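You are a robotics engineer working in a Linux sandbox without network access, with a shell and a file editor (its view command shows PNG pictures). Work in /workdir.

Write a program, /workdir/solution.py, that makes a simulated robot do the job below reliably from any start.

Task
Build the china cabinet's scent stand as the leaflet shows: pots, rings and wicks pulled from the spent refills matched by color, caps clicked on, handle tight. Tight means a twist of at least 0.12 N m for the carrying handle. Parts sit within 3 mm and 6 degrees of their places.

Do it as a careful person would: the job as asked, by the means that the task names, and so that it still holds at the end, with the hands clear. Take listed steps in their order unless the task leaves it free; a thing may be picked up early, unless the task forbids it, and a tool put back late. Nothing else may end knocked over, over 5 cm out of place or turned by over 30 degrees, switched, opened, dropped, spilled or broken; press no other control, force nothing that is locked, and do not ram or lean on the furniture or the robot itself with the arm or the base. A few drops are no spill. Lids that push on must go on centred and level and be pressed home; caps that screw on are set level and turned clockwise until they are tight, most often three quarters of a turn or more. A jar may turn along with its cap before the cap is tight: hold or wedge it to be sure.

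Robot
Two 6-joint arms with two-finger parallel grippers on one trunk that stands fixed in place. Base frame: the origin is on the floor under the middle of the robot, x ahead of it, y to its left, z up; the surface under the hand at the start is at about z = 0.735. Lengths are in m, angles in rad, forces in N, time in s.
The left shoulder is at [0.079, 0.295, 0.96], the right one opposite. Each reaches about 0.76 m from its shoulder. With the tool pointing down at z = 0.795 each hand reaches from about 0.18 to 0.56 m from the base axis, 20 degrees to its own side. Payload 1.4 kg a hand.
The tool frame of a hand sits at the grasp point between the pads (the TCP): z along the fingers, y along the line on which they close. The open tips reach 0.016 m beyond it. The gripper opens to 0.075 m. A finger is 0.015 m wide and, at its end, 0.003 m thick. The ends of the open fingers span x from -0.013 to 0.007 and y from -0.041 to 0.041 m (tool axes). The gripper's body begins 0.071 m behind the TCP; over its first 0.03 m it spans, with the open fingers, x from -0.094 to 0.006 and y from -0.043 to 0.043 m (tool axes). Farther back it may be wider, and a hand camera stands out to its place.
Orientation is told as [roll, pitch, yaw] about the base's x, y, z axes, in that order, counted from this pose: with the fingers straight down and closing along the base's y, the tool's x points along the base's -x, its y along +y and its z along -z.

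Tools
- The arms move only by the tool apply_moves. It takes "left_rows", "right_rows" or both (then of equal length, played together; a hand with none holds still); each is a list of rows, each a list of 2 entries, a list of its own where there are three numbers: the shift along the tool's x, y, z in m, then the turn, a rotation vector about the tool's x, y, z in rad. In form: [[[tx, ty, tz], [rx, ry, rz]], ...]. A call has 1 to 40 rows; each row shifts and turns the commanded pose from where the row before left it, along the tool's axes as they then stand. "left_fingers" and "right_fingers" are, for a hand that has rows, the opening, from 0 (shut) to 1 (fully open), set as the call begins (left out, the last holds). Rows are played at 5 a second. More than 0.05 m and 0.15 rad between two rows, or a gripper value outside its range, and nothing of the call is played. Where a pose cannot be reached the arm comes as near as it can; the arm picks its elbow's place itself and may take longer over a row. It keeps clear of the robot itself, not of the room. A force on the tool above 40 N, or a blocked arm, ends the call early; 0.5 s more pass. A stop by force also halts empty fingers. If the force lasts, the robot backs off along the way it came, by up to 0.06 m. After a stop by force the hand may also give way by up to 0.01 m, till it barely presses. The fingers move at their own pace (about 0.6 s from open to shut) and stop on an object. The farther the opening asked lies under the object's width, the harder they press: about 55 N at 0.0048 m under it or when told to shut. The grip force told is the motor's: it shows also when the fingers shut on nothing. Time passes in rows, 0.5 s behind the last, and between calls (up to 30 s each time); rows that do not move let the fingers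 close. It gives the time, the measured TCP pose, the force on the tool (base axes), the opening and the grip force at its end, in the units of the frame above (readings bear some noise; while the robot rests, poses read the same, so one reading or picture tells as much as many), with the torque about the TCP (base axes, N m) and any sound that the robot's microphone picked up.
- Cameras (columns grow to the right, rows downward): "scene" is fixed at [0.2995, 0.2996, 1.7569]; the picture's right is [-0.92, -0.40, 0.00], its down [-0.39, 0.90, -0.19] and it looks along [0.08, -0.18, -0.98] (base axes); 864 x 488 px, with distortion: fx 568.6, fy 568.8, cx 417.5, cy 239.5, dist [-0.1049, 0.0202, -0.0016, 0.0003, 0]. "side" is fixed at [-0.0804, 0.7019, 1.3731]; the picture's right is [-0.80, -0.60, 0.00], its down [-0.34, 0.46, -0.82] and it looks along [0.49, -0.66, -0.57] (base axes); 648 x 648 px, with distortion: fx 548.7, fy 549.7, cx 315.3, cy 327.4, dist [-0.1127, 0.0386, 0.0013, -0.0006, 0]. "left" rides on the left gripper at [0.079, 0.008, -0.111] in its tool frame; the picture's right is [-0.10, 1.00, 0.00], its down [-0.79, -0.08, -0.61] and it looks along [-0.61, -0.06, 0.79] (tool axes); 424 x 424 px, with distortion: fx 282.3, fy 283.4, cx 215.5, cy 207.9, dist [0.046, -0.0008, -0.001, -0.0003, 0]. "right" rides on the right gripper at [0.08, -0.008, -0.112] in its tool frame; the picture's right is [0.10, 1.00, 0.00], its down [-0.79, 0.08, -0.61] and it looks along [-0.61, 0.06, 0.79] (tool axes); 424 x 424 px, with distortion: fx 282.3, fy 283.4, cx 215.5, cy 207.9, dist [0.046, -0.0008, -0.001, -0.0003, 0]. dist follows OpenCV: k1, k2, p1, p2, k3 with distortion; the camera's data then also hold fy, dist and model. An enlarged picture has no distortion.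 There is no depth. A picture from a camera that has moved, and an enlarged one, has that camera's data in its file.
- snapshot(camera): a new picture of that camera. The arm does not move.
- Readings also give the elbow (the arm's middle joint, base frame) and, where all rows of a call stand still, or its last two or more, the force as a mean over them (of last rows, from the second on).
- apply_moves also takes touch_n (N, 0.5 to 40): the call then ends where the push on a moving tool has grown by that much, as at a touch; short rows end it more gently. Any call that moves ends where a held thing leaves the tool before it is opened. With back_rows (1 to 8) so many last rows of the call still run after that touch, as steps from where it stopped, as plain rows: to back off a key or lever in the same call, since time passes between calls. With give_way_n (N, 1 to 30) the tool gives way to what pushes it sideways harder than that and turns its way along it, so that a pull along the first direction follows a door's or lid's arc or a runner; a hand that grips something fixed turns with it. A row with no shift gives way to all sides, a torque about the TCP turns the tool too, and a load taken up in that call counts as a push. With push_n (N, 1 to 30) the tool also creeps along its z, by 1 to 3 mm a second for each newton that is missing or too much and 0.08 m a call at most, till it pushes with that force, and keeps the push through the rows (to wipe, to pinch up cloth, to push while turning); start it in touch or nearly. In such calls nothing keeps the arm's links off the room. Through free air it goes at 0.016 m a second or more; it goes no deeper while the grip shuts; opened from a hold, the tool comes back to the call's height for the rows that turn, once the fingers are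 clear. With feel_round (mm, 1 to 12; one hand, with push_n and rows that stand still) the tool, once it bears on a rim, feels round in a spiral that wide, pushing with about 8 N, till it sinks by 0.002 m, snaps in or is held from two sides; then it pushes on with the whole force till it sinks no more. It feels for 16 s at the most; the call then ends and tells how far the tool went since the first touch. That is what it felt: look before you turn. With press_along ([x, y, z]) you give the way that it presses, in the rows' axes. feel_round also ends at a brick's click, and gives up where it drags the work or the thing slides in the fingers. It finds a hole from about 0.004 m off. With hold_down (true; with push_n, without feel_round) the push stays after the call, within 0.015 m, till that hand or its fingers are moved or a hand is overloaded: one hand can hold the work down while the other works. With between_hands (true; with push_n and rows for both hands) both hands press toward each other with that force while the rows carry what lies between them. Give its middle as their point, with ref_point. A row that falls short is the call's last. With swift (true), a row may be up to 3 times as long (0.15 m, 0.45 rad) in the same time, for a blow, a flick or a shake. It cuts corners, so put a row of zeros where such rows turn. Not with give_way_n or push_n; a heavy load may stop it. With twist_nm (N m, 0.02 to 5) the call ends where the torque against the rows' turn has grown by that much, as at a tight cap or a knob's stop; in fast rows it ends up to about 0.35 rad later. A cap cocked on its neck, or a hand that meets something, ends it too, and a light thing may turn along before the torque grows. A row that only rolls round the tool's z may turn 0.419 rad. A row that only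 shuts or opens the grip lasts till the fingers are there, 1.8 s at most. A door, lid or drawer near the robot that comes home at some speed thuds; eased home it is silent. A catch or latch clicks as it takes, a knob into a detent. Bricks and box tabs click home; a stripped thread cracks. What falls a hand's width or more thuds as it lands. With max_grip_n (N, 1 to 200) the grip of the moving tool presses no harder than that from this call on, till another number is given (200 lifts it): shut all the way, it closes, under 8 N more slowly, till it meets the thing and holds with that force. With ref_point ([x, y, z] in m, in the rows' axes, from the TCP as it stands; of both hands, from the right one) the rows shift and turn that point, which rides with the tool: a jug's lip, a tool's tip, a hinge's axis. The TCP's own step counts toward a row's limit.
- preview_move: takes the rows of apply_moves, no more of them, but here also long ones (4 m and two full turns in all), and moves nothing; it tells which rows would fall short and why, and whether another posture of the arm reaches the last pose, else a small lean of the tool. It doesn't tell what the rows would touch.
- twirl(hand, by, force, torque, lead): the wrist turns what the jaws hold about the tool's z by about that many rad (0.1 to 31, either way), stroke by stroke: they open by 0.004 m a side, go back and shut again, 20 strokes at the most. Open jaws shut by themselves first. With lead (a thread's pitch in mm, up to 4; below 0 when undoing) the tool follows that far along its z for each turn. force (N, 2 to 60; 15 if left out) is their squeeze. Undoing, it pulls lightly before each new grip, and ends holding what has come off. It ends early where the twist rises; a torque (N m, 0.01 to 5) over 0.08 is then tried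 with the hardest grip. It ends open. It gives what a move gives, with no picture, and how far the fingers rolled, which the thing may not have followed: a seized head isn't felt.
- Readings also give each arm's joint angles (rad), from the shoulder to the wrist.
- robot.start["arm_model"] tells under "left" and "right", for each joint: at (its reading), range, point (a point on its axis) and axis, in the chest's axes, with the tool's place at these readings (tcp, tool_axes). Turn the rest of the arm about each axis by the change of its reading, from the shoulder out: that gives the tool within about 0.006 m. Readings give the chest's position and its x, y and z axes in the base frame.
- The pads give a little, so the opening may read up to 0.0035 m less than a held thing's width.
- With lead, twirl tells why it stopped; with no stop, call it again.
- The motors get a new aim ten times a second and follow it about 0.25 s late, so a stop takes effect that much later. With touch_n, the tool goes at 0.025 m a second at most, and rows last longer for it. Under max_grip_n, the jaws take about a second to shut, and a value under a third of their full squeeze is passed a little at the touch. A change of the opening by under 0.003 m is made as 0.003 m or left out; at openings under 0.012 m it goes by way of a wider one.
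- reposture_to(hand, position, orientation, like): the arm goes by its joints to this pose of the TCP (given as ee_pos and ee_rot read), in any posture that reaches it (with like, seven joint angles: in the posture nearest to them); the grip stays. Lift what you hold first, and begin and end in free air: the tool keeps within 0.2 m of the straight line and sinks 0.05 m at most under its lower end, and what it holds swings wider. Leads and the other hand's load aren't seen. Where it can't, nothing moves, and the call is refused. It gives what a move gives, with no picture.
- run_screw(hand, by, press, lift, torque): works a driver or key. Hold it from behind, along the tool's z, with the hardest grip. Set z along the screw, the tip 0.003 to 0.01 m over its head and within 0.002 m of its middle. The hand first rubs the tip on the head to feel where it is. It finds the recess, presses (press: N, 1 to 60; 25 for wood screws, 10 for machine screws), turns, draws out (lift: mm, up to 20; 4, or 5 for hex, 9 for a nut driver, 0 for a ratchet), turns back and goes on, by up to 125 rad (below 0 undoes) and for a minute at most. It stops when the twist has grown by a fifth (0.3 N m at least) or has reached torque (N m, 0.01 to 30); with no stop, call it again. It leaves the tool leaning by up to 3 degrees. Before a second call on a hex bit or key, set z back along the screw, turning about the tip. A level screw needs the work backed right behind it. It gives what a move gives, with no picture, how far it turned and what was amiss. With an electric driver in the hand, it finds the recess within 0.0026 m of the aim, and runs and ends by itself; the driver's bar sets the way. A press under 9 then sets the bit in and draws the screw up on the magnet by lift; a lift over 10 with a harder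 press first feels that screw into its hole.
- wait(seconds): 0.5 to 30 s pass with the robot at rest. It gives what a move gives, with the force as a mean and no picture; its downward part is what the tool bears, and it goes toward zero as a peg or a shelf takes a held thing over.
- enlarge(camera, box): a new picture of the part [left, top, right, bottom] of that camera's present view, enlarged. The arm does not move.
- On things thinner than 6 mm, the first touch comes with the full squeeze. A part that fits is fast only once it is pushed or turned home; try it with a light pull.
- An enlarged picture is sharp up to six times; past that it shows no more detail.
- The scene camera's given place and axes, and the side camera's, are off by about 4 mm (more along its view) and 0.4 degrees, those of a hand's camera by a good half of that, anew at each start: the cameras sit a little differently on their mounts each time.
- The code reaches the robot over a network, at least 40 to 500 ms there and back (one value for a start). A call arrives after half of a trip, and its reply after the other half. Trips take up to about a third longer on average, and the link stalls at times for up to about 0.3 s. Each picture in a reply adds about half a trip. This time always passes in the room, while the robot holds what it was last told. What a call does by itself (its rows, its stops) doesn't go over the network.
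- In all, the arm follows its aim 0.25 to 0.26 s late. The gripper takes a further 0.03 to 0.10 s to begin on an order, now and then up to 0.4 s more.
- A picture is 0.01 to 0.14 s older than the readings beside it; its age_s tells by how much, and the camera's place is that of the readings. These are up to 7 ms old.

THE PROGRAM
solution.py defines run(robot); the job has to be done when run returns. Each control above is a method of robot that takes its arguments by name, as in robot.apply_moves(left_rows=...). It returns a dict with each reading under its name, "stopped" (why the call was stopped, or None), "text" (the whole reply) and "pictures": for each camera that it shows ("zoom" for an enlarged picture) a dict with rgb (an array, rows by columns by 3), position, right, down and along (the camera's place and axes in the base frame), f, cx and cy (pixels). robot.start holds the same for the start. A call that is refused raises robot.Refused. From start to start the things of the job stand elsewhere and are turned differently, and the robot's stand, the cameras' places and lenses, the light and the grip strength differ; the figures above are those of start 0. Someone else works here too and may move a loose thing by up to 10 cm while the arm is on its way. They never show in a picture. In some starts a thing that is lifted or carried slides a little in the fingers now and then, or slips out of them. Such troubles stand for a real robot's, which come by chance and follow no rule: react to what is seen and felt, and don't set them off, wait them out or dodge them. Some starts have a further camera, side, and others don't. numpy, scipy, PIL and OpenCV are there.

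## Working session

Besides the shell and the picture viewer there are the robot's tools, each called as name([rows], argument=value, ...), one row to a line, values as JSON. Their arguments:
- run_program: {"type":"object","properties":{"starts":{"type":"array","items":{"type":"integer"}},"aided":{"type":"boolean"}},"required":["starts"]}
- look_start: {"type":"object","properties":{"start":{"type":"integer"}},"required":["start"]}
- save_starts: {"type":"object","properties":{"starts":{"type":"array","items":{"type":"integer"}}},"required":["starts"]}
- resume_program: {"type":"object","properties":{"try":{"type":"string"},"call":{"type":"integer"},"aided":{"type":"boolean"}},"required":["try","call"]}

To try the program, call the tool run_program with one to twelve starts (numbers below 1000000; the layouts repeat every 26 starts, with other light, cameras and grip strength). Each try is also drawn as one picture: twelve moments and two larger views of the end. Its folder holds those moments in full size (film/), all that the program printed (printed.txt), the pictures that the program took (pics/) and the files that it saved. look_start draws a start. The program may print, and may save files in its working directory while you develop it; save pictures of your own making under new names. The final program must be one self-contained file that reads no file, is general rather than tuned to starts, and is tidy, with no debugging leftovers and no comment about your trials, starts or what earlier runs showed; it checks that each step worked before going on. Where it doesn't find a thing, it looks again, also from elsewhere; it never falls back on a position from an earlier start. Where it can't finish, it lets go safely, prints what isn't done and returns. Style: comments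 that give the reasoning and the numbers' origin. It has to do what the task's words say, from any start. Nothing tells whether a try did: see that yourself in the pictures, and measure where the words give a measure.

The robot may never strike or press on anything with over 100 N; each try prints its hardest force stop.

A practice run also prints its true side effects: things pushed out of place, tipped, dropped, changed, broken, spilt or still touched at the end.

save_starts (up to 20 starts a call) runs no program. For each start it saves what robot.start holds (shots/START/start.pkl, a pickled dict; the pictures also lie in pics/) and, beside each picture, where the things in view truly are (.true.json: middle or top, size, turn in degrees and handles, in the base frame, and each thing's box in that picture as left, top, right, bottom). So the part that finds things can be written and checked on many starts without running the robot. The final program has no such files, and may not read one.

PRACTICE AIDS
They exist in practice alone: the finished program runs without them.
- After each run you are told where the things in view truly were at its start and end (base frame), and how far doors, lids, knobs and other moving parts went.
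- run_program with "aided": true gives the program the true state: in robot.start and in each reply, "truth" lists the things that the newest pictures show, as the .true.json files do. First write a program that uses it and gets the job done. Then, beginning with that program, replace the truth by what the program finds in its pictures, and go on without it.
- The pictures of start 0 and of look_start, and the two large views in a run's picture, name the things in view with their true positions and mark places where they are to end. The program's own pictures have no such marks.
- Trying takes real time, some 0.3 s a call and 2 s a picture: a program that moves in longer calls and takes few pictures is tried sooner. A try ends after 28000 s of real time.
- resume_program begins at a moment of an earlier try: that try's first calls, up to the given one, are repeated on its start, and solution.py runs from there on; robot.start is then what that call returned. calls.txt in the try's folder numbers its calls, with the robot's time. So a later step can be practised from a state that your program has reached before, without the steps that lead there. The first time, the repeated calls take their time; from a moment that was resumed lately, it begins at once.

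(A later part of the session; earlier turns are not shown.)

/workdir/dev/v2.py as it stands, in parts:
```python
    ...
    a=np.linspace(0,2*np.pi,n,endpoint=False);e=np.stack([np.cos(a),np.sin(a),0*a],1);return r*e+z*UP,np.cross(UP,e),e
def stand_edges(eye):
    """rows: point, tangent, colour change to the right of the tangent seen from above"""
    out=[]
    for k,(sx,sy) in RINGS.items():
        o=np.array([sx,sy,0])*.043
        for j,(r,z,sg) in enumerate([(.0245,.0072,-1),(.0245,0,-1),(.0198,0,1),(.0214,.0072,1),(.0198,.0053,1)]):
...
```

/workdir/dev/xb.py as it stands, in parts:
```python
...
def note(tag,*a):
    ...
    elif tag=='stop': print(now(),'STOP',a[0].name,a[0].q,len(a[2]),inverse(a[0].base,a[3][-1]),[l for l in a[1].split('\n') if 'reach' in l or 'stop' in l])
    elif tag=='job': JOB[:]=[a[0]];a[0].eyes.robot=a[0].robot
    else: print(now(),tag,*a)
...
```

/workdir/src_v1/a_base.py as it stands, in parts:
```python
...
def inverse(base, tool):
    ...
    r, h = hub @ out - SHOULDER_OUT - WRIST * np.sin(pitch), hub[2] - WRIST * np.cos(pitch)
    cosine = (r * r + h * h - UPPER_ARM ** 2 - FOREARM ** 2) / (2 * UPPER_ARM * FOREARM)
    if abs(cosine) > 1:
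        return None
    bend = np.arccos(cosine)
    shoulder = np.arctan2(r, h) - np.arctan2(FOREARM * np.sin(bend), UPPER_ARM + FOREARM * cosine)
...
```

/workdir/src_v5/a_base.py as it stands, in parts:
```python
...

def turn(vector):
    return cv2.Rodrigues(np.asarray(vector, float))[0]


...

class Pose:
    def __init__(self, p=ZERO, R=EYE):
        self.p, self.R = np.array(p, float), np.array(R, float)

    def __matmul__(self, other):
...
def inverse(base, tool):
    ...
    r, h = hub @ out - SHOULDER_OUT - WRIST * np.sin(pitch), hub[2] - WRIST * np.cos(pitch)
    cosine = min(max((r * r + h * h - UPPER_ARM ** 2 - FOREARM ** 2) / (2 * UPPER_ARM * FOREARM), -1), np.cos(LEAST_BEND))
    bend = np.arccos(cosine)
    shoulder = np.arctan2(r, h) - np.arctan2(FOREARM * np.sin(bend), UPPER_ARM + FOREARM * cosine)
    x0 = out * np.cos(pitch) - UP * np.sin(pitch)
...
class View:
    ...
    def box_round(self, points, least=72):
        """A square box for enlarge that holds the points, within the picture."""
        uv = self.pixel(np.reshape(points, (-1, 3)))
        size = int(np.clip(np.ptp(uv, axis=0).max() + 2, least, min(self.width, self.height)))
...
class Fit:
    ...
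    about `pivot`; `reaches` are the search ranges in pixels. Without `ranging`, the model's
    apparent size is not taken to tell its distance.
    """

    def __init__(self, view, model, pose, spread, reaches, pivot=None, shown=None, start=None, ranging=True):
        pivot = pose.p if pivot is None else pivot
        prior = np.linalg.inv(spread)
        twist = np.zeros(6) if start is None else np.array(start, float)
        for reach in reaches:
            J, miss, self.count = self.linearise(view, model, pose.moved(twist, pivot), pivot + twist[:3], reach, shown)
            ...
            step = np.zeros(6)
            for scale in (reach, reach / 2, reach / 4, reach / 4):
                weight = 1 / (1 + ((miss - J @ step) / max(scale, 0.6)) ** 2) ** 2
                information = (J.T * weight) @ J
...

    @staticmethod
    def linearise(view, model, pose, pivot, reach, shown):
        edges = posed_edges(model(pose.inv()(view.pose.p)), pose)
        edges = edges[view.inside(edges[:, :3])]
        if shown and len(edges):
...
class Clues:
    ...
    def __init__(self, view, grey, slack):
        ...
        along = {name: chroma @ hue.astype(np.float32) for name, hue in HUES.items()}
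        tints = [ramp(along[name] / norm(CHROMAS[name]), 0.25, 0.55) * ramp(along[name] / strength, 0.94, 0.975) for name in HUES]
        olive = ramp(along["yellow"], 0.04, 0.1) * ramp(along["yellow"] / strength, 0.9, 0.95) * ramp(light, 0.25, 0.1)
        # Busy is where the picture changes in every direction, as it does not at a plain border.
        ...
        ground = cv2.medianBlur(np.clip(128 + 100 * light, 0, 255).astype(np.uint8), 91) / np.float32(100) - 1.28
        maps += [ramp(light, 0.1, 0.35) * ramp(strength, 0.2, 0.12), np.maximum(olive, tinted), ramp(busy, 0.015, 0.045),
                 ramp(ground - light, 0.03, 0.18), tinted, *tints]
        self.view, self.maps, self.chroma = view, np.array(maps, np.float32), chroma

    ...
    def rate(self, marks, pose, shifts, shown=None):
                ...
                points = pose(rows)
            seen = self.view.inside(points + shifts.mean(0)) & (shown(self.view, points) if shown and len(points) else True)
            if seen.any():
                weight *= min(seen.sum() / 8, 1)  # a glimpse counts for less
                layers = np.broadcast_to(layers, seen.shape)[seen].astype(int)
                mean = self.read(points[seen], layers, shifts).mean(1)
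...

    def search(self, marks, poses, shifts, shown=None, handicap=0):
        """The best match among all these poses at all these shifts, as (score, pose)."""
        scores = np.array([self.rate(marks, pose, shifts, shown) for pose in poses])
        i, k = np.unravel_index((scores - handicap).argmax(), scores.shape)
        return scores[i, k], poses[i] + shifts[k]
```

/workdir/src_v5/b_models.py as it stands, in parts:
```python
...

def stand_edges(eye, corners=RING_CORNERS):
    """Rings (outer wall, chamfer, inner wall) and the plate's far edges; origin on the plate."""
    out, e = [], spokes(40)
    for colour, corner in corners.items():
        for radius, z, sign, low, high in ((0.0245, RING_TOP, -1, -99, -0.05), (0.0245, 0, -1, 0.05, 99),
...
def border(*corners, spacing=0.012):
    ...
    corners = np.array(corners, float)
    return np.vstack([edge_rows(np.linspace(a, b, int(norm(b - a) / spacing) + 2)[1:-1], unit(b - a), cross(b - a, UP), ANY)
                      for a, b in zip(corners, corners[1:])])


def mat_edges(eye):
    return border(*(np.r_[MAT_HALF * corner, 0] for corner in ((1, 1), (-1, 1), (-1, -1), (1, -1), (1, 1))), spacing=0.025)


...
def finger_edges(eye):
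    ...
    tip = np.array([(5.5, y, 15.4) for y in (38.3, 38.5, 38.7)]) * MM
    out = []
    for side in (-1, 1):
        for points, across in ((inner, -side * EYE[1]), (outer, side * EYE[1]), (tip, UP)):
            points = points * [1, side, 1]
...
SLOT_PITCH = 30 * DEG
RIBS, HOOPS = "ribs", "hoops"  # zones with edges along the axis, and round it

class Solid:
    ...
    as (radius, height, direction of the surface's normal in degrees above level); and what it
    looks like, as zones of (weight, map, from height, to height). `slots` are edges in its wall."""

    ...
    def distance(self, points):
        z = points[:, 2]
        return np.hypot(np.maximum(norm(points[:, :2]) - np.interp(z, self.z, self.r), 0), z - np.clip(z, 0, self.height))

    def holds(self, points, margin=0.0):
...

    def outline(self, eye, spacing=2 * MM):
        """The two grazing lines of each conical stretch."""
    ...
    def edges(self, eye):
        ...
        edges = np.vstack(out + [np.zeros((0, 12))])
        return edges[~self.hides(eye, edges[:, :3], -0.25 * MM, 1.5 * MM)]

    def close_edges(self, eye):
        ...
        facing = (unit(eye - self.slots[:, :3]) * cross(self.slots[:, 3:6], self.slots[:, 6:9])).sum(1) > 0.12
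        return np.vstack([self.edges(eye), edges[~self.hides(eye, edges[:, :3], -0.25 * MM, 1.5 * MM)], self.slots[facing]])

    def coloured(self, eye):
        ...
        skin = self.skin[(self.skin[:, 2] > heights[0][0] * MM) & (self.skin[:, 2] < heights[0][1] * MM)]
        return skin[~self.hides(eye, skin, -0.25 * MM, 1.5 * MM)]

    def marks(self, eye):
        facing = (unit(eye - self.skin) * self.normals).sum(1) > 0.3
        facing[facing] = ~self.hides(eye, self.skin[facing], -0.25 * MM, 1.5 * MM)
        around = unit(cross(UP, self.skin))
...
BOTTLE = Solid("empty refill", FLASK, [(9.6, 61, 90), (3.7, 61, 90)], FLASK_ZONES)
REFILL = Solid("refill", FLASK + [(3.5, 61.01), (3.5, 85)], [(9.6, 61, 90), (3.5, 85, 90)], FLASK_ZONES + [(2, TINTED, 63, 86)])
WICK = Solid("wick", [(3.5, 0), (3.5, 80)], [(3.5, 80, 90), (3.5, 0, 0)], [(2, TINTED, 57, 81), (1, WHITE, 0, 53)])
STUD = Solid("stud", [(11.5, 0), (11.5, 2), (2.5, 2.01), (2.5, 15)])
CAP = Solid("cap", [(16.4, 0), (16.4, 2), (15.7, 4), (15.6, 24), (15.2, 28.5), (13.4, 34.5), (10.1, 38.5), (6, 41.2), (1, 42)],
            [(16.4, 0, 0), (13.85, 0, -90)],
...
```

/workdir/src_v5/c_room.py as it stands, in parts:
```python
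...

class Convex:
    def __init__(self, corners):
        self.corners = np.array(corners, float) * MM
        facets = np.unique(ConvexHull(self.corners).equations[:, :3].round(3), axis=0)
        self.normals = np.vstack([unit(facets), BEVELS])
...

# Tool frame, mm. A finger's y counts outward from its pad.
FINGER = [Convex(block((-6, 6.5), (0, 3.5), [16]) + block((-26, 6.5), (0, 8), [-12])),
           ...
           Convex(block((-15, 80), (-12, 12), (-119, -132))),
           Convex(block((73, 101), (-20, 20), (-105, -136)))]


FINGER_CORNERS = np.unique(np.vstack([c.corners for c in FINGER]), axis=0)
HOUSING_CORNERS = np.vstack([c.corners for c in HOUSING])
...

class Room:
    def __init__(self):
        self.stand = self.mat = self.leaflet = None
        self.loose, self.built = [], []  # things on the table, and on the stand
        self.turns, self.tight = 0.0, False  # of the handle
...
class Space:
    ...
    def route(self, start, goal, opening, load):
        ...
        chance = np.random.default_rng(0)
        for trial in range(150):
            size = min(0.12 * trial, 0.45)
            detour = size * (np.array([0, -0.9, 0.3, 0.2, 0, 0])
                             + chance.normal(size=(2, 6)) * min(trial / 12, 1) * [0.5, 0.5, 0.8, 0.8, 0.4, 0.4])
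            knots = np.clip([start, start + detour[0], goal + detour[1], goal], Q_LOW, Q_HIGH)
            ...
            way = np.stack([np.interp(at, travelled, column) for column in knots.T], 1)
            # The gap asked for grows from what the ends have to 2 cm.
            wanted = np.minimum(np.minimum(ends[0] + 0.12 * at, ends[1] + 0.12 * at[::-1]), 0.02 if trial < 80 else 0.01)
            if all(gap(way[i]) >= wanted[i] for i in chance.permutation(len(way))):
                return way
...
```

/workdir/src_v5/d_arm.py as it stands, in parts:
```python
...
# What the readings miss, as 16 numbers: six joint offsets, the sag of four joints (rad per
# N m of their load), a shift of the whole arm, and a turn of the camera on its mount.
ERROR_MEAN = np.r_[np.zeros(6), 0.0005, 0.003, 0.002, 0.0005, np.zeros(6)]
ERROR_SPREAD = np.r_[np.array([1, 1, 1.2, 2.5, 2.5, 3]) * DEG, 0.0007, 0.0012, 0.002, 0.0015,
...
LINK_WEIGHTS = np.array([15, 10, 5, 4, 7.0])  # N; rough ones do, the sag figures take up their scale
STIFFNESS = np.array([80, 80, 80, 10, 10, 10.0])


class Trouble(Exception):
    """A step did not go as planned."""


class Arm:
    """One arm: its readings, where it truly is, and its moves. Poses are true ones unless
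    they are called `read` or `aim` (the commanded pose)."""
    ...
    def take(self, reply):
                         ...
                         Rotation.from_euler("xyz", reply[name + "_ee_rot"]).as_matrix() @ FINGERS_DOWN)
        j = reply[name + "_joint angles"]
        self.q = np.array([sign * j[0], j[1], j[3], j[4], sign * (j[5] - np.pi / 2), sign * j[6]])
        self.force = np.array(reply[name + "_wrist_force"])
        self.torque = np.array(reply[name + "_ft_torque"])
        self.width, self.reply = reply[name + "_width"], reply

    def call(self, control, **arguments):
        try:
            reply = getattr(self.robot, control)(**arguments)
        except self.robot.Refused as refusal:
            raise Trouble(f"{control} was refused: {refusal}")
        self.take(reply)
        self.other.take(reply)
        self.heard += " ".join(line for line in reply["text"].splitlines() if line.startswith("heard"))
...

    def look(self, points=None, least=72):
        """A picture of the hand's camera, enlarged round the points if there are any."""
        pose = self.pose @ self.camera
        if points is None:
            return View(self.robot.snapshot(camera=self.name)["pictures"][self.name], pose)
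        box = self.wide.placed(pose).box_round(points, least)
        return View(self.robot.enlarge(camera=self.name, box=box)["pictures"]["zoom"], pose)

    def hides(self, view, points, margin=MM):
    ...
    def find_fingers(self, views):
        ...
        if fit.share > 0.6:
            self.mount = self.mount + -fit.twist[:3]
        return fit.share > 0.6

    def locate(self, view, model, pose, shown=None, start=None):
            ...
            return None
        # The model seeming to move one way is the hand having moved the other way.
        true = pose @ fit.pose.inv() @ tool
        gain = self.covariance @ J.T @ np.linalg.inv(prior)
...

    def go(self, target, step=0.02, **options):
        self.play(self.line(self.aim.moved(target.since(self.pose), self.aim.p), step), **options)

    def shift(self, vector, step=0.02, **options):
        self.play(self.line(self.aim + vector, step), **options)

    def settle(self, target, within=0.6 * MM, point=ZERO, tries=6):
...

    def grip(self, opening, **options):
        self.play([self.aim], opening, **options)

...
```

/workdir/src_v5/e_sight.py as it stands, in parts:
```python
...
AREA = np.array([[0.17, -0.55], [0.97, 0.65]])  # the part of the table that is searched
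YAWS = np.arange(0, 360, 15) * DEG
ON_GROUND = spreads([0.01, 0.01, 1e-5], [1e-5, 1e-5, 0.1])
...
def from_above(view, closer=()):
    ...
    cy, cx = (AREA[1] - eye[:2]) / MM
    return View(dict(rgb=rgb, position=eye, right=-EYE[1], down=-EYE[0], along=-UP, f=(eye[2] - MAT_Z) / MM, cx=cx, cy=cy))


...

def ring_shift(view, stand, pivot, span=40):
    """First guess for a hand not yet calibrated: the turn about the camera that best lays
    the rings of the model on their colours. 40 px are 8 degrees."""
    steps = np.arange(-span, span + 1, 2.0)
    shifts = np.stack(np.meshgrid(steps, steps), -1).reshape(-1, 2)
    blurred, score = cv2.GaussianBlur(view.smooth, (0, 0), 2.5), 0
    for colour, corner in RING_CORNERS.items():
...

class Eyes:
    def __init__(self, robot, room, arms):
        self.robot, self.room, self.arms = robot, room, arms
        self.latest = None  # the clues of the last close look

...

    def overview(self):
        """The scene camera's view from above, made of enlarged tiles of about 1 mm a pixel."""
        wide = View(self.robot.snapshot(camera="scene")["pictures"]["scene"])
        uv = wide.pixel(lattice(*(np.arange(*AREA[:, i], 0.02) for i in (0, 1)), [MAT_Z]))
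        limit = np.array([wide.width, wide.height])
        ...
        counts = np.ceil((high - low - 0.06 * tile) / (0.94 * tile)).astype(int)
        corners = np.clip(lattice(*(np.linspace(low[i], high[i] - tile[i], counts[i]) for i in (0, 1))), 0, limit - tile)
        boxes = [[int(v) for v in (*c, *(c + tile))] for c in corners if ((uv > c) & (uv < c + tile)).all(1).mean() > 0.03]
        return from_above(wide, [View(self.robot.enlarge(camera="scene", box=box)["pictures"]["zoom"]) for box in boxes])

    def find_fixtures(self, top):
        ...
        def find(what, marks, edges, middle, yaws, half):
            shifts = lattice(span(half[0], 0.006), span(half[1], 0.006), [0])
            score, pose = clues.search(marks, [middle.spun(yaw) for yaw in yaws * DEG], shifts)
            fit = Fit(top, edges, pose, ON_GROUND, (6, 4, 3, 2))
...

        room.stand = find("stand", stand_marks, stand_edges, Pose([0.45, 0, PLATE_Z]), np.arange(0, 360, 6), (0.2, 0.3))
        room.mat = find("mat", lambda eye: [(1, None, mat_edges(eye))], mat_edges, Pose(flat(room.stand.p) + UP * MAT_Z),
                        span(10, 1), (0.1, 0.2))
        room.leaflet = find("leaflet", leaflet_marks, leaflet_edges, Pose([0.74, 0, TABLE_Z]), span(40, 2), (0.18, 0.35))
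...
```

```bash
cd /workdir; cat > dev/p40.py <<'E'
exec(open('/workdir/dev/ed.py').read())
edit('src/a_base.py',
('''    cosine = min(max((r * r + h * h - UPPER_ARM ** 2 - FOREARM ** 2) / (2 * UPPER_ARM * FOREARM), -1), np.cos(LEAST_BEND))
    bend = np.arccos(cosine)
''','''    cosine = (r * r + h * h - UPPER_ARM ** 2 - FOREARM ** 2) / (2 * UPPER_ARM * FOREARM)
    cosine = min(max(cosine, -1), np.cos(LEAST_BEND))
    bend = np.arccos(cosine)
'''),
('''class Pose:
''','''class Pose:
    """A rigid placement: `a @ b` chains two, `pose(points)` maps points, `pose + v` shifts it."""

'''),
('''def turn(vector):
''','''def turn(vector):
    """The rotation matrix of a rotation vector."""
'''),
('''        tints = [ramp(along[name] / norm(CHROMAS[name]), 0.25, 0.55) * ramp(along[name] / strength, 0.94, 0.975) for name in HUES]
''','''        # A tint needs half its ring's strength, and its hue to within 13 degrees. The refills' glass is a dull olive.
        tints = [ramp(along[name] / norm(CHROMAS[name]), 0.25, 0.55) * ramp(along[name] / strength, 0.94, 0.975)
                 for name in HUES]
'''),
('''        maps += [ramp(light, 0.1, 0.35) * ramp(strength, 0.2, 0.12), np.maximum(olive, tinted), ramp(busy, 0.015, 0.045),
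                 ramp(ground - light, 0.03, 0.18), tinted, *tints]
''','''        maps += [ramp(light, 0.1, 0.35) * ramp(strength, 0.2, 0.12), np.maximum(olive, tinted),
                 ramp(busy, 0.015, 0.045), ramp(ground - light, 0.03, 0.18), tinted, *tints]
'''),
('''            seen = self.view.inside(points + shifts.mean(0)) & (shown(self.view, points) if shown and len(points) else True)
''','''            seen = self.view.inside(points + shifts.mean(0))
            if shown and len(points):
                seen &= shown(self.view, points)
'''),
('''    def search(self, marks, poses, shifts, shown=None, handicap=0):''','''    def search(self, marks, poses, shifts):'''),
('''self.rate(marks, pose, shifts, shown) for pose in poses])
        i, k = np.unravel_index((scores - handicap).argmax(), scores.shape)''','''self.rate(marks, pose, shifts) for pose in poses])
        i, k = np.unravel_index(scores.argmax(), scores.shape)'''),
('''            for scale in (reach, reach / 2, reach / 4, reach / 4):
''','''            for scale in (reach, reach / 2, reach / 4, reach / 4):  # edges that disagree count less and less
'''),
('''    apparent size is not taken to tell its distance.
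''','''    apparent size is not taken to tell its distance. `share` tells how many of the model's
    edges lie within a pixel of an edge in the picture.
'''))
edit('src/b_models.py',
('''    return np.vstack([edge_rows(np.linspace(a, b, int(norm(b - a) / spacing) + 2)[1:-1], unit(b - a), cross(b - a, UP), ANY)
                      for a, b in zip(corners, corners[1:])])
''','''    return np.vstack([edge_rows(np.linspace(a, b, int(norm(b - a) / spacing) + 2)[1:-1], unit(b - a),
                                cross(b - a, UP), ANY) for a, b in zip(corners, corners[1:])])
'''),
('''    return border(*(np.r_[MAT_HALF * corner, 0] for corner in ((1, 1), (-1, 1), (-1, -1), (1, -1), (1, 1))), spacing=0.025)
''','''    corners = (1, 1), (-1, 1), (-1, -1), (1, -1), (1, 1)
    return border(*(np.r_[MAT_HALF * corner, 0] for corner in corners), spacing=0.025)


def mat_marks(eye):
    return [(1, None, mat_edges(eye))]
'''),
('''def stand_edges(eye, corners=RING_CORNERS):
    """Rings (outer wall, chamfer, inner wall) and the plate's far edges; origin on the plate."""
    out, e = [], spokes(40)
    for colour, corner in corners.items():''','''def stand_edges(eye):
    """Rings (outer wall, chamfer, inner wall) and the plate's far edges; origin on the plate.
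    Each circle shows only where the eye's slope toward it lies between `low` and `high`."""
    out, e = [], spokes(40)
    for colour, corner in RING_CORNERS.items():'''),
('''        return np.hypot(np.maximum(norm(points[:, :2]) - np.interp(z, self.z, self.r), 0), z - np.clip(z, 0, self.height))
''','''        beside = np.maximum(norm(points[:, :2]) - np.interp(z, self.z, self.r), 0)
        return np.hypot(beside, z - np.clip(z, 0, self.height))
'''),
('''    def outline(self, eye, spacing=2 * MM):''','''    def shows(self, eye, points):
        """Which points on its own skin the eye sees."""
        return ~self.hides(eye, points, *OWN_SKIN)

    def outline(self, eye, spacing=2 * MM):'''),
("return edges[~self.hides(eye, edges[:, :3], -0.25 * MM, 1.5 * MM)]","return edges[self.shows(eye, edges[:, :3])]"),
("edges[~self.hides(eye, edges[:, :3], -0.25 * MM, 1.5 * MM)], self.slots","edges[self.shows(eye, edges[:, :3])], self.slots"),
("skin[~self.hides(eye, skin, -0.25 * MM, 1.5 * MM)]","skin[self.shows(eye, skin)]"),
("~self.hides(eye, self.skin[facing], -0.25 * MM, 1.5 * MM)","self.shows(eye, self.skin[facing])"),
('''RIBS, HOOPS = ''','''OWN_SKIN = -0.25 * MM, 1.5 * MM  # margin and gap with which a surface does not hide the points on it
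RIBS, HOOPS = '''),
('''    looks like, as zones of (weight, map, from height, to height). `slots` are edges in its wall."""''',
'''    looks like, as zones of (weight, map, from height, to height), with a fifth figure for a halo
    that far beside it. `slots` are edges in its wall."""'''),
('''    out = []
    for row, (low, high) in enumerate((((15.75, 10.65), (15.75, 17.55)), ((15.75, 19.6), (15.55, 26.5)), ((15.3, 28.55), (13.45, 34.5)))):
''','''    out, rows = [], [((15.75, 10.65), (15.75, 17.55)), ((15.75, 19.6), (15.55, 26.5)), ((15.3, 28.55), (13.45, 34.5))]
    for row, (low, high) in enumerate(rows):
'''),
('''[(9.6, 61, 90), (3.5, 85, 90)], FLASK_ZONES + [(2, TINTED, 63, 86)])''','''[(9.6, 61, 90), (3.5, 85, 90)],
               FLASK_ZONES + [(2, TINTED, 63, 86)])'''))
between('src/b_models.py','CAP = Solid(',None,'''# The chrome parts mirror the room: they are bright and busy, and the ground beside them is calm.
CAP = Solid("cap", [(16.4, 0), (16.4, 2), (15.7, 4), (15.6, 24), (15.2, 28.5), (13.4, 34.5), (10.1, 38.5), (6, 41.2),
                    (1, 42)], [(16.4, 0, 0), (13.85, 0, -90)],
            [(3, BUSY, 0, 42), (1.5, WHITE, 0, 42), (2, RIBS, 11, 35), (-1, HOOPS, 3, 9), (1, HOOPS, 36, 41),
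             (-2, BUSY, 0, 42, 8), (2, DARK, 0, 42, 5)], cap_slots())
HANDLE = Solid("handle", [(11, 0), (11, 2.5), (8.5, 8), (7, 13), (5.5, 25), (4.2, 45), (5, 60), (5.9, 86), (4, 92.5),
                          (6.5, 98), (13, 104), (14.3, 108), (14.3, 120), (12, 125), (6.5, 129), (1, 130)],
               [(11, 0, 0)], [(3, BUSY, 112, 130), (4, WHITE, 112, 130), (1, RIBS, 118, 128), (-2, BUSY, 0, 130, 8),
                              (-2, DARK, 100, 130, 5)])
''')
edit('src/c_room.py',
('''            wanted = np.minimum(np.minimum(ends[0] + 0.12 * at, ends[1] + 0.12 * at[::-1]), 0.02 if trial < 80 else 0.01)
''','''            wanted = np.minimum(ends[0] + 0.12 * at, ends[1] + 0.12 * at[::-1]).clip(max=0.02 if draw < 80 else 0.01)
'''),
("for trial in range(150):\n            size = min(0.12 * trial, 0.45)","for draw in range(150):  # ever wider detours, up to 0.45 rad of the shoulder\n            size = min(0.12 * draw, 0.45)"),
("min(trial / 12, 1)","min(draw / 12, 1)"),
("grows from what the ends have to 2 cm.","grows from what the ends have to 2 cm; at need 1 cm will do."),
("# Tool frame, mm. A finger's y counts outward from its pad.","# Tool frame, mm, from the gripper's given sizes and from pictures of it. A finger's y counts outward from its pad."),
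('''class Convex:
''','''class Convex:
    """The hull of corners given in mm, as a set of bounding planes."""

'''),
('''class Room:
''','''class Room:
    """What is known of the table and of how far the work has got."""

'''),
('''                     Convex''' if 0 else '''           Convex(block((73, 101), (-20, 20), (-105, -136)))]


''','''           Convex(block((73, 101), (-20, 20), (-105, -136)))]
'''))
edit('src/d_arm.py',
('''        self.force = np.array(reply[name + "_wrist_force"])
        self.torque = np.array(reply[name + "_ft_torque"])
        self.width, self.reply = reply[name + "_width"], reply
''','''        self.width = reply[name + "_width"]
'''),
('''# N m of their load), a shift of the whole arm, and a turn of the camera on its mount.
''','''# N m of their load), a shift of the whole arm, and a turn of the camera on its mount. Their
# spreads add up to the 2 to 6 degrees that the hand is told to be off; each picture narrows them.
'''),
("STIFFNESS = np.array([80, 80, 80, 10, 10, 10.0])","STIFFNESS = np.array([80, 80, 80, 10, 10, 10.0])  # N m per rad: a joint's torque over its lag behind the command"),
('''class Trouble(Exception):
    """A step did not go as planned."""
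''','''class Trouble(Exception):
    """A step did not go as planned."""
'''),
('''        try:
            reply = getattr(self.robot, control)(**arguments)
        except self.robot.Refused as refusal:
            raise Trouble(f"{control} was refused: {refusal}")
''','''        reply = ask(self.robot, control, **arguments)
'''),
('''class Arm:
''','''def ask(robot, control, **arguments):
    try:
        return getattr(robot, control)(**arguments)
    except robot.Refused as refusal:
        raise Trouble(f"{control} was refused: {refusal}") from refusal


def picture(robot, camera, box=None, pose=None):
    """A new view of a camera, enlarged to the box if there is one."""
    if box is None:
        return View(ask(robot, "snapshot", camera=camera)["pictures"][camera], pose)
    return View(ask(robot, "enlarge", camera=camera, box=box)["pictures"]["zoom"], pose)


class Arm:
'''),
('''    def look(self, points=None, least=72):''','''    def look(self, points=None):'''),
('''        if points is None:
            return View(self.robot.snapshot(camera=self.name)["pictures"][self.name], pose)
        box = self.wide.placed(pose).box_round(points, least)
        return View(self.robot.enlarge(camera=self.name, box=box)["pictures"]["zoom"], pose)
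''','''        box = None if points is None else self.wide.placed(pose).box_round(points)
        return picture(self.robot, self.name, box, pose)
'''),
('''            self.mount = self.mount + -fit.twist[:3]
        return fit.share > 0.6
''','''            self.mount = self.mount + -fit.twist[:3]
'''),
('''        # The model seeming to move one way is the hand having moved the other way.
''','''        # The model seeming to move one way is the hand having moved the other way. A Kalman step learns from it.
'''),
('''    def go(self, target, step=0.02, **options):
        self.play(self.line(self.aim.moved(target.since(self.pose), self.aim.p), step), **options)

    def shift(self, vector, step=0.02, **options):
        self.play(self.line(self.aim + vector, step), **options)
''','''    def go(self, target, step=0.02):
        """Moves the command by as much as the hand is away from the target."""
        self.play(self.line(self.aim.moved(target.since(self.pose), self.aim.p), step))

    def shift(self, vector, step=0.02):
        self.play(self.line(self.aim + vector, step))
'''),
('''    def grip(self, opening, **options):
        self.play([self.aim], opening, **options)''','''    def grip(self, opening):
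        self.play([self.aim], opening)'''),
('''        j = reply[name + "_joint angles"]
''','''        j = reply[name + "_joint angles"]  # seven are told, of which the third never moves
'''))
edit('src/a_base.py',('''within the picture."""
        uv = self.pixel(np.reshape''','''within the picture. 72 pixels are enlarged sixfold."""
        uv = self.pixel(np.reshape'''))
edit('src/e_sight.py',
('''    return View(dict(rgb=rgb, position=eye, right=-EYE[1], down=-EYE[0], along=-UP, f=(eye[2] - MAT_Z) / MM, cx=cx, cy=cy))
''','''    f = (eye[2] - MAT_Z) / MM
    return View(dict(rgb=rgb, position=eye, right=-EYE[1], down=-EYE[0], along=-UP, f=f, cx=cx, cy=cy))
'''),
('''def ring_shift(view, stand, pivot, span=40):''','''def ring_shift(view, stand, pivot):'''),
("steps = np.arange(-span, span + 1, 2.0)\n    shifts = np.stack(np.meshgrid(steps, steps), -1).reshape(-1, 2)\n","shifts = lattice(span(40, 2.0), span(40, 2.0))\n"),
('''class Eyes:
''','''class Eyes:
    """Finds the things in the room, and the hands among them."""

'''),
('''    def overview(self):
        """The scene camera's view from above, made of enlarged tiles of about 1 mm a pixel."""
        wide = View(self.robot.snapshot(camera="scene")["pictures"]["scene"])
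''','''    def overview(self):
        """The scene camera's view from above, made of enlarged tiles of about 1 mm a pixel that overlap by 6 %."""
        wide = picture(self.robot, "scene")
'''),
('''        corners = np.clip(lattice(*(np.linspace(low[i], high[i] - tile[i], counts[i]) for i in (0, 1))), 0, limit - tile)
        boxes = [[int(v) for v in (*c, *(c + tile))] for c in corners if ((uv > c) & (uv < c + tile)).all(1).mean() > 0.03]
        return from_above(wide, [View(self.robot.enlarge(camera="scene", box=box)["pictures"]["zoom"]) for box in boxes])
''','''        corners = lattice(*(np.linspace(low[i], high[i] - tile[i], counts[i]) for i in (0, 1))).clip(0, limit - tile)
        corners = [c for c in corners if ((uv > c) & (uv < c + tile)).all(1).mean() > 0.03]
        tiles = [picture(self.robot, "scene", [int(v) for v in (*c, *(c + tile))]) for c in corners]
        return from_above(wide, tiles)
'''),
('''        room.stand = find("stand", stand_marks, stand_edges, Pose([0.45, 0, PLATE_Z]), np.arange(0, 360, 6), (0.2, 0.3))
        room.mat = find("mat", lambda eye: [(1, None, mat_edges(eye))], mat_edges, Pose(flat(room.stand.p) + UP * MAT_Z),
                        span(10, 1), (0.1, 0.2))
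        room.leaflet = find("leaflet", leaflet_marks, leaflet_edges, Pose([0.74, 0, TABLE_Z]), span(40, 2), (0.18, 0.35))
''','''        # The stand is sought wherever both hands can work on it, the leaflet on the table beyond that.
        room.stand = find("stand", stand_marks, stand_edges, [0.45, 0, PLATE_Z], np.arange(0, 360, 6), (0.2, 0.3))
        room.mat = find("mat", mat_marks, mat_edges, flat(room.stand.p) + UP * MAT_Z, span(10, 1), (0.1, 0.2))
        room.leaflet = find("leaflet", leaflet_marks, leaflet_edges, [0.74, 0, TABLE_Z], span(40, 2), (0.18, 0.35))
'''),
("[middle.spun(yaw) for yaw in yaws * DEG]","[Pose(middle).spun(yaw) for yaw in yaws * DEG]"),
('''        points = [clues.view.on_plane(uv, MAT_Z) for uv in spots]
        return [uv for uv, p in zip(spots, points) if self.room.mat.inv()(p)[0] > TABLE_EDGE and norm(np.abs(p[:2]) - [0.06, 0.3]) < 0.76]
''','''        points = [clues.view.on_plane(uv, MAT_Z) for uv in spots]
        return [uv for uv, point in zip(spots, points) if self.room.mat.inv()(point)[0] > TABLE_EDGE
                and any(norm(flat(point - arm.base)) < REACH for arm in self.arms)]
'''),
('''YAWS = np.arange''','''REACH = 0.76  # of an arm from its shoulder, as given
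YAWS = np.arange'''),
('''        for kinds, any_way in (([POT], False), ([REFILL, BOTTLE], False), ([CAP, HANDLE], False), (list(EYE_CATCHERS), True)):
            wanted''','''        for kinds in ([POT], [REFILL, BOTTLE], [CAP, HANDLE], list(EYE_CATCHERS)):
            any_way = WICK in kinds  # the last round is for all that is still missing, however it lies
            wanted'''),
('''                if score > LIKELY and not within(known, uv) and not within(known, top.pixel(pose(UP * EYE_CATCHERS[solid][1]))):
''','''                pixels = uv, top.pixel(pose(UP * EYE_CATCHERS[solid][1]))
                if score > LIKELY and not any(within(known, pixel) for pixel in pixels):
'''),
('''                    rows.append([next((m for m in own if m.look in looks[t]), Match(0, pose, None, uv)) for t in wanted])
''','''                    none = Match(0, pose, None, uv)
                    rows.append([next((m for m in own if m.look in looks[t]), none) for t in wanted])
'''),
('''                merits = [[m.score + self.tint(clues, t.solid, m.pose, t.colour) - (0.3 * norm(m.pose.p - t.pose.p) if t.pose else 0)
                           for t, m in zip(wanted, row)] for row in rows]
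''','''                merits = [[m.score + self.tint(clues, t.solid, m.pose, t.colour)
                           - (0.3 * norm(m.pose.p - t.pose.p) if t.pose else 0) for t, m in zip(wanted, row)]
                          for row in rows]
'''),
("margin, gap = (-0.25 * MM, 1.5 * MM) if landmark else (MM, 0)","margin, gap = OWN_SKIN if landmark else (MM, 0)"),
('''        if fit.share < 0.5:
            _, pose = Clues(top, self.mat_grey(top), 4).search(stand_marks, [room.stand.spun(yaw) for yaw in span(np.pi, 4 * DEG)],
                                                               lattice(span(0.12, 0.005), span(0.12, 0.005), [0]))
''','''        if fit.share < 0.5:  # someone may have moved it by up to 10 cm
            poses, shifts = [room.stand.spun(yaw) for yaw in span(np.pi, 4 * DEG)], span(0.12, 0.005)
            _, pose = Clues(top, self.mat_grey(top), 4).search(stand_marks, poses, lattice(shifts, shifts, [0]))
'''),
('''        unhidden = self.unhidden(arm)
''','''        shown = self.unhidden(arm)
'''),
("lambda v, p: unhidden(v, p) & (v.depth(p) > 0.085))","lambda v, p: shown(v, p) & (v.depth(p) > 0.085))"),
('''        inverse_spread = np.linalg.inv(spread)
        distance = ((twists @ inverse_spread) * twists).sum(1)[:, None] + ((shifts @ inverse_spread[:3, :3]) * shifts).sum(1)
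''','''        prior = np.linalg.inv(spread)
        distance = ((twists @ prior) * twists).sum(1)[:, None] + ((shifts @ prior[:3, :3]) * shifts).sum(1)
'''),
('''        fits = [Fit(view, solid.close_edges, pose.spun(spin), spread, (8, 6, 4, 3, 2), pivot, shown, start, solid is not HANDLE)
                for _, spin, start in guesses]
        fit = max(fits, key=lambda fit: fit.share - 0.01 * fit.twist @ inverse_spread @ fit.twist)
''','''        fits = [Fit(view, solid.close_edges, pose.spun(spin), spread, (8, 6, 4, 3, 2), pivot, shown, start,
                    ranging=solid is not HANDLE) for _, spin, start in guesses]
        fit = max(fits, key=lambda fit: fit.share - 0.01 * fit.twist @ prior @ fit.twist)
'''),
('''        shifts = lattice(span(0.015, 0.0015), span(0.012, 0.0015), span(0.01, 0.01)) @ [across, cross(across, ahead), ahead]
''','''        # The scene camera and the hand may each be off by some millimetres; together, by 15 at the most.
        shifts = lattice(span(0.015, 0.0015), span(0.012, 0.0015), span(0.01, 0.01))
        shifts = shifts @ [across, cross(across, ahead), ahead]
'''),
('''            guesses = [(pose, lattice(*[span(tilt, 6 * DEG)] * 2, [0]), spreads(np.array([6, 6, 4 if handed else 2]) * MM, tilt))]
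''','''            spread = spreads(np.array([6, 6, 4 if handed else 2]) * MM, tilt)
            guesses = [(pose, lattice(*[span(tilt, 6 * DEG)] * 2, [0]), spread)]
'''),
('''            level = span(24 * DEG, 8 * DEG)[:, None] * UP, spreads(np.array([6, 6, 2]) * MM, np.array([3, 3, 12]) * DEG)
            propped = lattice(np.array([-18, -9, 9, 18]) * DEG, span(24 * DEG, 12 * DEG)) @ [unit(cross(UP, pose.z)), UP]
''','''            level = span(24, 8)[:, None] * DEG * UP, spreads(np.array([6, 6, 2]) * MM, np.array([3, 3, 12]) * DEG)
            propped = lattice([-18, -9, 9, 18], span(24, 12)) * DEG @ [unit(cross(UP, pose.z)), UP]
'''),
('''            if best < 0.68:
''','''            if best < 0.68:  # a better fit than that needs no second guess
'''))
edit('src/f_plan.py',
('''    return Pose(UP * grip_figures(solid, upright)[0], hand_down(0, lean)).back(0 if upright else max(0.023 - solid.radius, 0))
''','''    grip = Pose(UP * grip_figures(solid, upright)[0], hand_down(0, lean))
    return grip if upright else grip.back(max(0.023 - solid.radius, 0))
'''),
('''            cost, tool = plan_pick(self.spaces[way.arm], round_axis(pose, way.grip, spins), jaws_for(self.solid, way.grip).opening)
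''','''            opening = jaws_for(self.solid, way.grip).opening
            cost, tool = plan_pick(self.spaces[way.arm], round_axis(pose, way.grip, spins), opening)
'''),
('''        spins = SPINS
        if pose.z[2] < 0.9:
''','''        spins = SPINS
        if pose.z[2] < 0.9:  # on a lying thing the fingers have to close about level
'''),
('''            tools = [(100 * more, Pose(point, hand_down(yaw + askew, lean * DEG)).back(max(0.0215 - solid.radius, 0) + more))
''','''            tools = [(100 * more, Pose(point, hand_down(yaw + askew, lean * DEG)).back(clearing + more))
'''),
('''        grasps = []
''','''        grasps, clearing = [], max(0.0215 - solid.radius, 0)  # the tips reach 16 mm beyond the grasp point
'''),
('''            cost, rest = cheapest([(cost, (spot, i)) for cost, spot in self.spots(arm) for i in range(len(YAWS))], there, 1.5)
''','''            places = [(cost, (spot, i)) for cost, spot in self.spots(arm) for i in range(len(YAWS))]
            cost, rest = cheapest(places, there, 1.5)
'''),
('''            cost, tool = best_tool(space, options, lambda tool: [(tool + shift, RAKE_OPENING, None) for shift in
                                                                 (ZERO, stroke, UP * 0.025, stroke + UP * 0.025)], False)
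''','''            path = ZERO, stroke, UP * 0.025, stroke + UP * 0.025
            cost, tool = best_tool(space, options, lambda tool: [(tool + p, RAKE_OPENING, None) for p in path], False)
'''),
("# Costs: 1 is a gap of 6 mm, or a joint at the end of its range.","# Costs: 1 is a gap of 6 mm, or a joint at the end of its range. An extra move of a thing counts as MOVE."),
('''def narrowness(gap):
''','''def narrowness(gap):
    """The cost of a gap. After a close look the hand is right to 2 mm, so less is ruled out."""
'''),
('''                cost += 2 * sum(norm(tool.since(p) * [1, 1, 1, 0.1, 0.1, 0.1]) < 0.035 for p in space.room.shunned)
''','''                # A pose within 35 mm or 20 degrees of one that has failed is tried only for want of a better.
                cost += 2 * sum(norm(tool.since(p) * [1, 1, 1, 0.1, 0.1, 0.1]) < 0.035 for p in space.room.shunned)
'''),
('''def plan_pick(space, options, opening):
''','''def plan_pick(space, options, opening):
    """The best pose for a grasp, with its way in and the lift."""
'''),
('''def plan_place(space, options, solid, held, hover=0.03):
''','''def plan_place(space, options, solid, held, hover=0.03):
    """The best pose for letting go, with the way down and the opened hand's way out."""
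'''),
('''    def seating(self, seat, grips):
''','''    def seating(self, seat, grips):
        """The ways to put the thing on its seat, one for each arm and grip that can."""
'''),
('''        ways = seating(self.thing.upright) if''','''        # A refill can only be pulled apart when it is held by its wick, so a fallen one is stood up first.
        ways = seating(self.thing.upright) if'''))
edit('src/g_job.py',
('''        self.robot, self.room = robot, Room()
''','''        self.room = Room()
'''),
('''class Job:
''','''class Job:
    """The steps of the work. Each raises Trouble where its check fails."""

'''),
('''                return self.pick(way.arm, thing, tool, errand if way.rest is None else partial(self.set_down, rest=way.rest))
''','''                if way.rest:
                    errand = partial(self.set_down, rest=way.rest)
                return self.pick(way.arm, thing, tool, errand)
'''),
('''        turns = [EYE] if thing.upright else [swing(expected.pose.z * k, thing.pose.z * k) for k in (1, np.array([1, 1, 0]))]
''','''        # The grasp follows the thing; a lying one in its whole turn, or at need in its heading only.
        axes = expected.pose.z, thing.pose.z
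        turns = [EYE] if thing.upright else [swing(*axes), swing(*map(flat, axes))]
'''),
('''    def clasp(self, arm, thing, errand, least, most):
''','''    @staticmethod
    def clasp(arm, thing, errand, least, most):
        """Shuts the fingers and checks their opening, which the pads' give puts up to 3.5 mm off."""
'''),
("note('clasp', self, arm, thing, held)","note('clasp', None, arm, thing, held)"),
('''    def press(self, arm):
        """Presses the held cap down, harder each time, until it is heard to snap on."""''','''    @staticmethod
    def press(arm):
        """Presses the held cap down, harder each time, until it is heard to snap on. The robot stops at 40 N."""'''),
("note('press', self, arm,","note('press', None, arm,"),
('''            postures = list(takewhile(lambda q: q is not None, (a.joints_for(tool, 0.05) for a, tool, _, _ in stations)))
''','''            postures = list(takewhile(lambda q: q is not None, (s[0].joints_for(s[1], 0.05) for s in stations)))
'''),
('''        _, meeting = cheapest([(cost + (tilt * DEG) ** 2, (place, yaw, tilt)) for cost, place in zip(costs, room.mat(places))
                               for yaw in (70, 90, 110) for tilt in (0, 15, 30)], surcharge)
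''','''        options = [(cost + (tilt * DEG) ** 2, (place, yaw, tilt)) for cost, place in zip(costs, room.mat(places))
                   for yaw in (70, 90, 110) for tilt in (0, 15, 30)]
        _, meeting = cheapest(options, surcharge)
'''),
('''        spins, arm, grip = max(((self.plan_stroke(arm, grip.inv(), seat), arm, grip) for arm in self.arms for grip in grips),
                               key=lambda plan: min(len(plan[0]), 25) + 5 * plan[2].z[2] ** 2)
''','''        plans = [(self.plan_stroke(arm, grip.inv(), seat), arm, grip) for arm in self.arms for grip in grips]
        spins, arm, grip = max(plans, key=lambda plan: min(len(plan[0]), 25) + 5 * plan[2].z[2] ** 2)
'''),
('''                arm.play(aims(spins[-1], 0.125 if room.turns < THREAD - 1 else 0.06, 0), twist_nm=TIGHT * (1.6 + 0.4 * stops))
''','''                step = 0.125 if room.turns < THREAD - 1 else 0.06
                arm.play(aims(spins[-1], step, 0), twist_nm=TIGHT * (1.6 + 0.4 * stops))
'''),
('''        strays = [(BOTTLE, t.colour) for t in room.loose + room.missing if t.solid is BOTTLE and (t.away or not t.upright)]
''','''        bottles = [t for t in room.loose + room.missing if t.solid is BOTTLE]
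        strays = [(BOTTLE, t.colour) for t in bottles if t.away or not t.upright]
'''),
('''                thing.perched = thing.solid is not HANDLE and self.seat and norm(flat(thing.pose.p - self.seat.p)) < 0.006
''','''                over_seat = self.seat is not None and norm(flat(thing.pose.p - self.seat.p)) < 0.006
                thing.perched = over_seat and thing.solid is not HANDLE
'''),
('''    def pull_wick(self, arm):
''','''    def pull_wick(self, arm):
        """Hands the bottle to the helper and draws the wick out: 56 mm of it are inside, so 85 mm clear the neck."""
'''),
("TIGHT, HANDLE_OPENING = 0.12, 0.046\n","TIGHT = 0.12  # N m, as the task asks\nHANDLE_OPENING = 0.046  # 9 mm a side round the knob, to go back for the next stroke\n"),
('''        if norm((thing.middle - seat(UP * thing.solid.height / 2)) * [1, 1, 0.8]) > 0.004:
''','''        # A pot on its ring's rim is 7 mm too high; the camera tells heights to 2 or 3 mm.
        if norm((thing.middle - seat(UP * thing.solid.height / 2)) * [1, 1, 0.8]) > 0.004:
'''))
E
python3 dev/p40.py && cat >> dev/xb.py <<'E'
_take=Arm.take
def take(a,r):
    _take(a,r);a.force=np.array(r[a.name+'_wrist_force']);a.torque=np.array(r[a.name+'_ft_torque']);a.reply=r
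Arm.take=take
E
sed -i "s/elif tag=='job': JOB\[:\]=\[a\[0\]\];a\[0\].eyes.robot=a\[0\].robot/elif tag=='job': JOB[:]=[a[0]];a[0].robot=a[0].eyes.robot/" dev/xb.py
python3 dev/tidy.py; awk 'length>120{print FNR": "$0}' solution.py; grep -n "robot" dev/mock.py dev/q12.py | head
```

```text
unused: {'run': 2265}
local unused stand_marks {'eye'}
local unused mat_edges {'eye'}
local unused leaflet_edges {'eye'}
local unused finger_edges {'eye'}
2284 lines; over 120: 0 max 120
dev/mock.py:44:    def press(s,arm): s.robot.snapnow=1;return Job.press(s,arm)
dev/mock.py:55:        s.robot.want=least if most<least+.012 and RNG.random()<.7 else most;Job.clasp(s,arm,thing,errand,least,most)
dev/mock.py:74:        print(s,f'sim {job.robot.t:.0f} calls {job.robot.calls} cpu {time.time()-t0:.0f}',' '.join(EV),flush=True)
```

```bash
cd /workdir; python3 - <<'E'
exec(open('dev/ed.py').read())
edit('src/g_job.py',
('''        except Trouble as trouble:
            print(f"Setback: {trouble}.")
            tries += 1''','''        except SETBACKS as trouble:
            print(f"Setback: {trouble}.")
            tries += 1'''),
('''            except Trouble as trouble:
                print(f"Setback: {trouble}.")
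        if len''','''            except SETBACKS as trouble:
                print(f"Setback: {trouble}.")
        if len'''),
('''                with suppress(Trouble):
                    if arm.thing and''','''                with suppress(*SETBACKS):
                    if arm.thing and'''),
('''            with suppress(Trouble):
                self.park(arm)''','''            with suppress(*SETBACKS):
                self.park(arm)'''),
('''

class Job:''','''
SETBACKS = Trouble, ValueError, cv2.error  # the last two come of a picture with too little in it to work on


class Job:'''))
E
python3 dev/tidy.py | tail -1; (OMP_NUM_THREADS=1 timeout 550 python3 dev/q12.py > /tmp/q12.txt 2>&1 &) ; OMP_NUM_THREADS=1 timeout 500 python3 dev/mock.py all 2 17 2>&1 | tail -4 | cut -c1-400; sleep 20; cut -c1-50 /tmp/q12.txt | grep -v "missing \[\] \[\]"; wc -l /tmp/q12.txt
```

```text
2286 lines; over 120: 0 max 120
  File "/workdir/dev/mock.py", line 55, in clasp
    s.robot.want=least if most<least+.012 and RNG.random()<.7 else most;Job.clasp(s,arm,thing,errand,least,most)
    ^^^^^^^
AttributeError: 'MJob' object has no attribute 'robot'. Did you mean: 'room'?
0 0.4 missing ['POT', 'POT', 'POT', 'POT', 'REFILL
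1 0.3 missing ['POT', 'POT', 'POT', 'POT', 'REFILL
2 0.3 missing ['POT', 'POT', 'POT', 'POT', 'REFILL
3 0.2 missing ['POT', 'POT', 'POT', 'POT', 'REFILL
4 0.2 missing ['POT', 'POT', 'POT', 'POT', 'REFILL
5 0.3 missing ['POT', 'POT', 'POT', 'POT', 'REFILL
6 0.3 missing ['POT', 'POT', 'POT', 'POT', 'REFILL
7 0.2 missing ['POT', 'POT', 'POT', 'POT', 'REFILL
8 0.2 missing ['POT', 'POT', 'POT', 'POT', 'REFILL
9 0.2 missing ['POT', 'POT', 'POT', 'POT', 'REFILL
10 0.2 missing ['POT', 'POT', 'POT', 'POT', 'REFIL
11 0.2 missing ['POT', 'POT', 'POT', 'POT', 'REFIL
12 0.2 missing ['POT', 'POT', 'POT', 'POT', 'REFIL
13 0.2 missing ['POT', 'POT', 'POT', 'POT', 'REFIL
14 0.2 missing ['POT', 'POT', 'POT', 'POT', 'REFIL
15 0.2 missing ['POT', 'POT', 'POT', 'POT', 'REFIL
16 0.2 missing ['POT', 'POT', 'POT', 'POT', 'REFIL
17 0.3 missing ['POT', 'POT', 'POT', 'POT', 'REFIL
18 0.2 missing ['POT', 'POT', 'POT', 'POT', 'REFIL
19 0.3 missing ['POT', 'POT', 'POT', 'POT', 'REFIL
20 0.2 missing ['POT', 'POT', 'POT', 'POT', 'REFIL
21 0.2 missing ['POT', 'POT', 'POT', 'POT', 'REFIL
22 0.2 missing ['POT', 'POT', 'POT', 'POT', 'REFIL
23 0.2 missing ['POT', 'POT', 'POT', 'POT', 'REFIL
24 0.2 missing ['POT', 'POT', 'POT', 'POT', 'REFIL
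25 0.2 missing ['POT', 'POT', 'POT', 'POT', 'REFIL
26 /tmp/q12.txt
```

```bash
cd /workdir; cat dev/q12.py | cut -c1-220; sed -n 36,44p dev/mock.py | cut -c1-200
```

```text
exec(open('/workdir/dev/q7.py').read().split("if __name__")[0])
SOL=dict(POT=POT,BOTTLE=BOTTLE,REFILL=REFILL,WICK=WICK,CAP=CAP,HANDLE=HANDLE)
sname=lambda s:[k for k,v in SOL.items() if v is s][0]
N=[]
def note(tag,*a):
    if tag=='found': N.append((sname(a[0]),a[1]))
OUT={}
for s in (map(int,sys.argv[1:]) if sys.argv[1:] else range(26)):
    v=lview(over(s));g,room=room_for(s);e=Eyes(None,room,[]);t0=time.time();N.clear();e.find_parts(v);off=offset(s,room);T=truths(s);bad=[];worst=0
    for t in room.loose:
        key={POT:f'{t.colour} scent',REFILL:f'{t.colour} wick',CAP:'cap',HANDLE:'handle'}[t.solid]
        d,m=min(((norm((t.middle-off-m['centre'])[:2]),m) for m in T if key in m['name']),key=lambda x:x[0]);worst=max(worst,d)
        if d>0.008 or t.upright!=(m['tilt']<45): bad.append((key,round(d*1e3),t.upright))
    print(s,round(time.time()-t0,1),'missing',[sname(t.solid) for t in room.missing],bad,round(worst*1e3,1),[(n[0],round(float(x),2)) for n,x in N[8:]])
    OUT[s]=[(sname(t.solid),t.colour,t.pose.p,t.pose.R) for t in room.loose]
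if len(OUT)==26: pickle.dump(OUT,open('/workdir/dev/parts.pkl','wb'))
        return dict(s.r)
class Blind(Eyes):
    def sight_stand(s,arm): pass
    def inspect(s,arm,thing,*a): thing.found_at(thing.pose)
    def check_colour(s,*a): pass
    def in_hand(s,arm): return True
RNG=np.random.default_rng(int(os.environ.get('SEED',0)))
class MJob(Job):
    def press(s,arm): s.robot.snapnow=1;return Job.press(s,arm)
```

```bash
cd /workdir; sed -i 's/e=Eyes(None,room,\[\])/e=Eyes(None,room,[__import__("types").SimpleNamespace(base=np.array([.06,y,.96])) for y in (.3,-.3)])/' dev/q12.py
python3 - <<'E'
s=open('dev/mock.py').read()
s=s.replace("class MJob(Job):\n","class MJob(Job):\n    robot=property(lambda s:s.arms[0].robot)\n").replace("Job.press(s,arm)","Job.press(arm)").replace("Job.clasp(s,arm,","Job.clasp(arm,")
open('dev/mock.py','w').write(s)
E
OMP_NUM_THREADS=1 timeout 300 python3 dev/q12.py > /tmp/q12.txt 2>&1;  cut -c1-80 /tmp/q12.txt | grep -v "missing \[\] \[\]"; wc -l /tmp/q12.txt; OMP_NUM_THREADS=1 timeout 250 python3 dev/mock.py all 2 17 2>&1 | tail -4 | cut -c1-400
```

```text
26 /tmp/q12.txt
           ~~~~~~~~~~~^^
  File "<string>", line 2193, in advance
  File "<string>", line 2031, in pull_wick
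AttributeError: 'Arm' object has no attribute 'reply'
```

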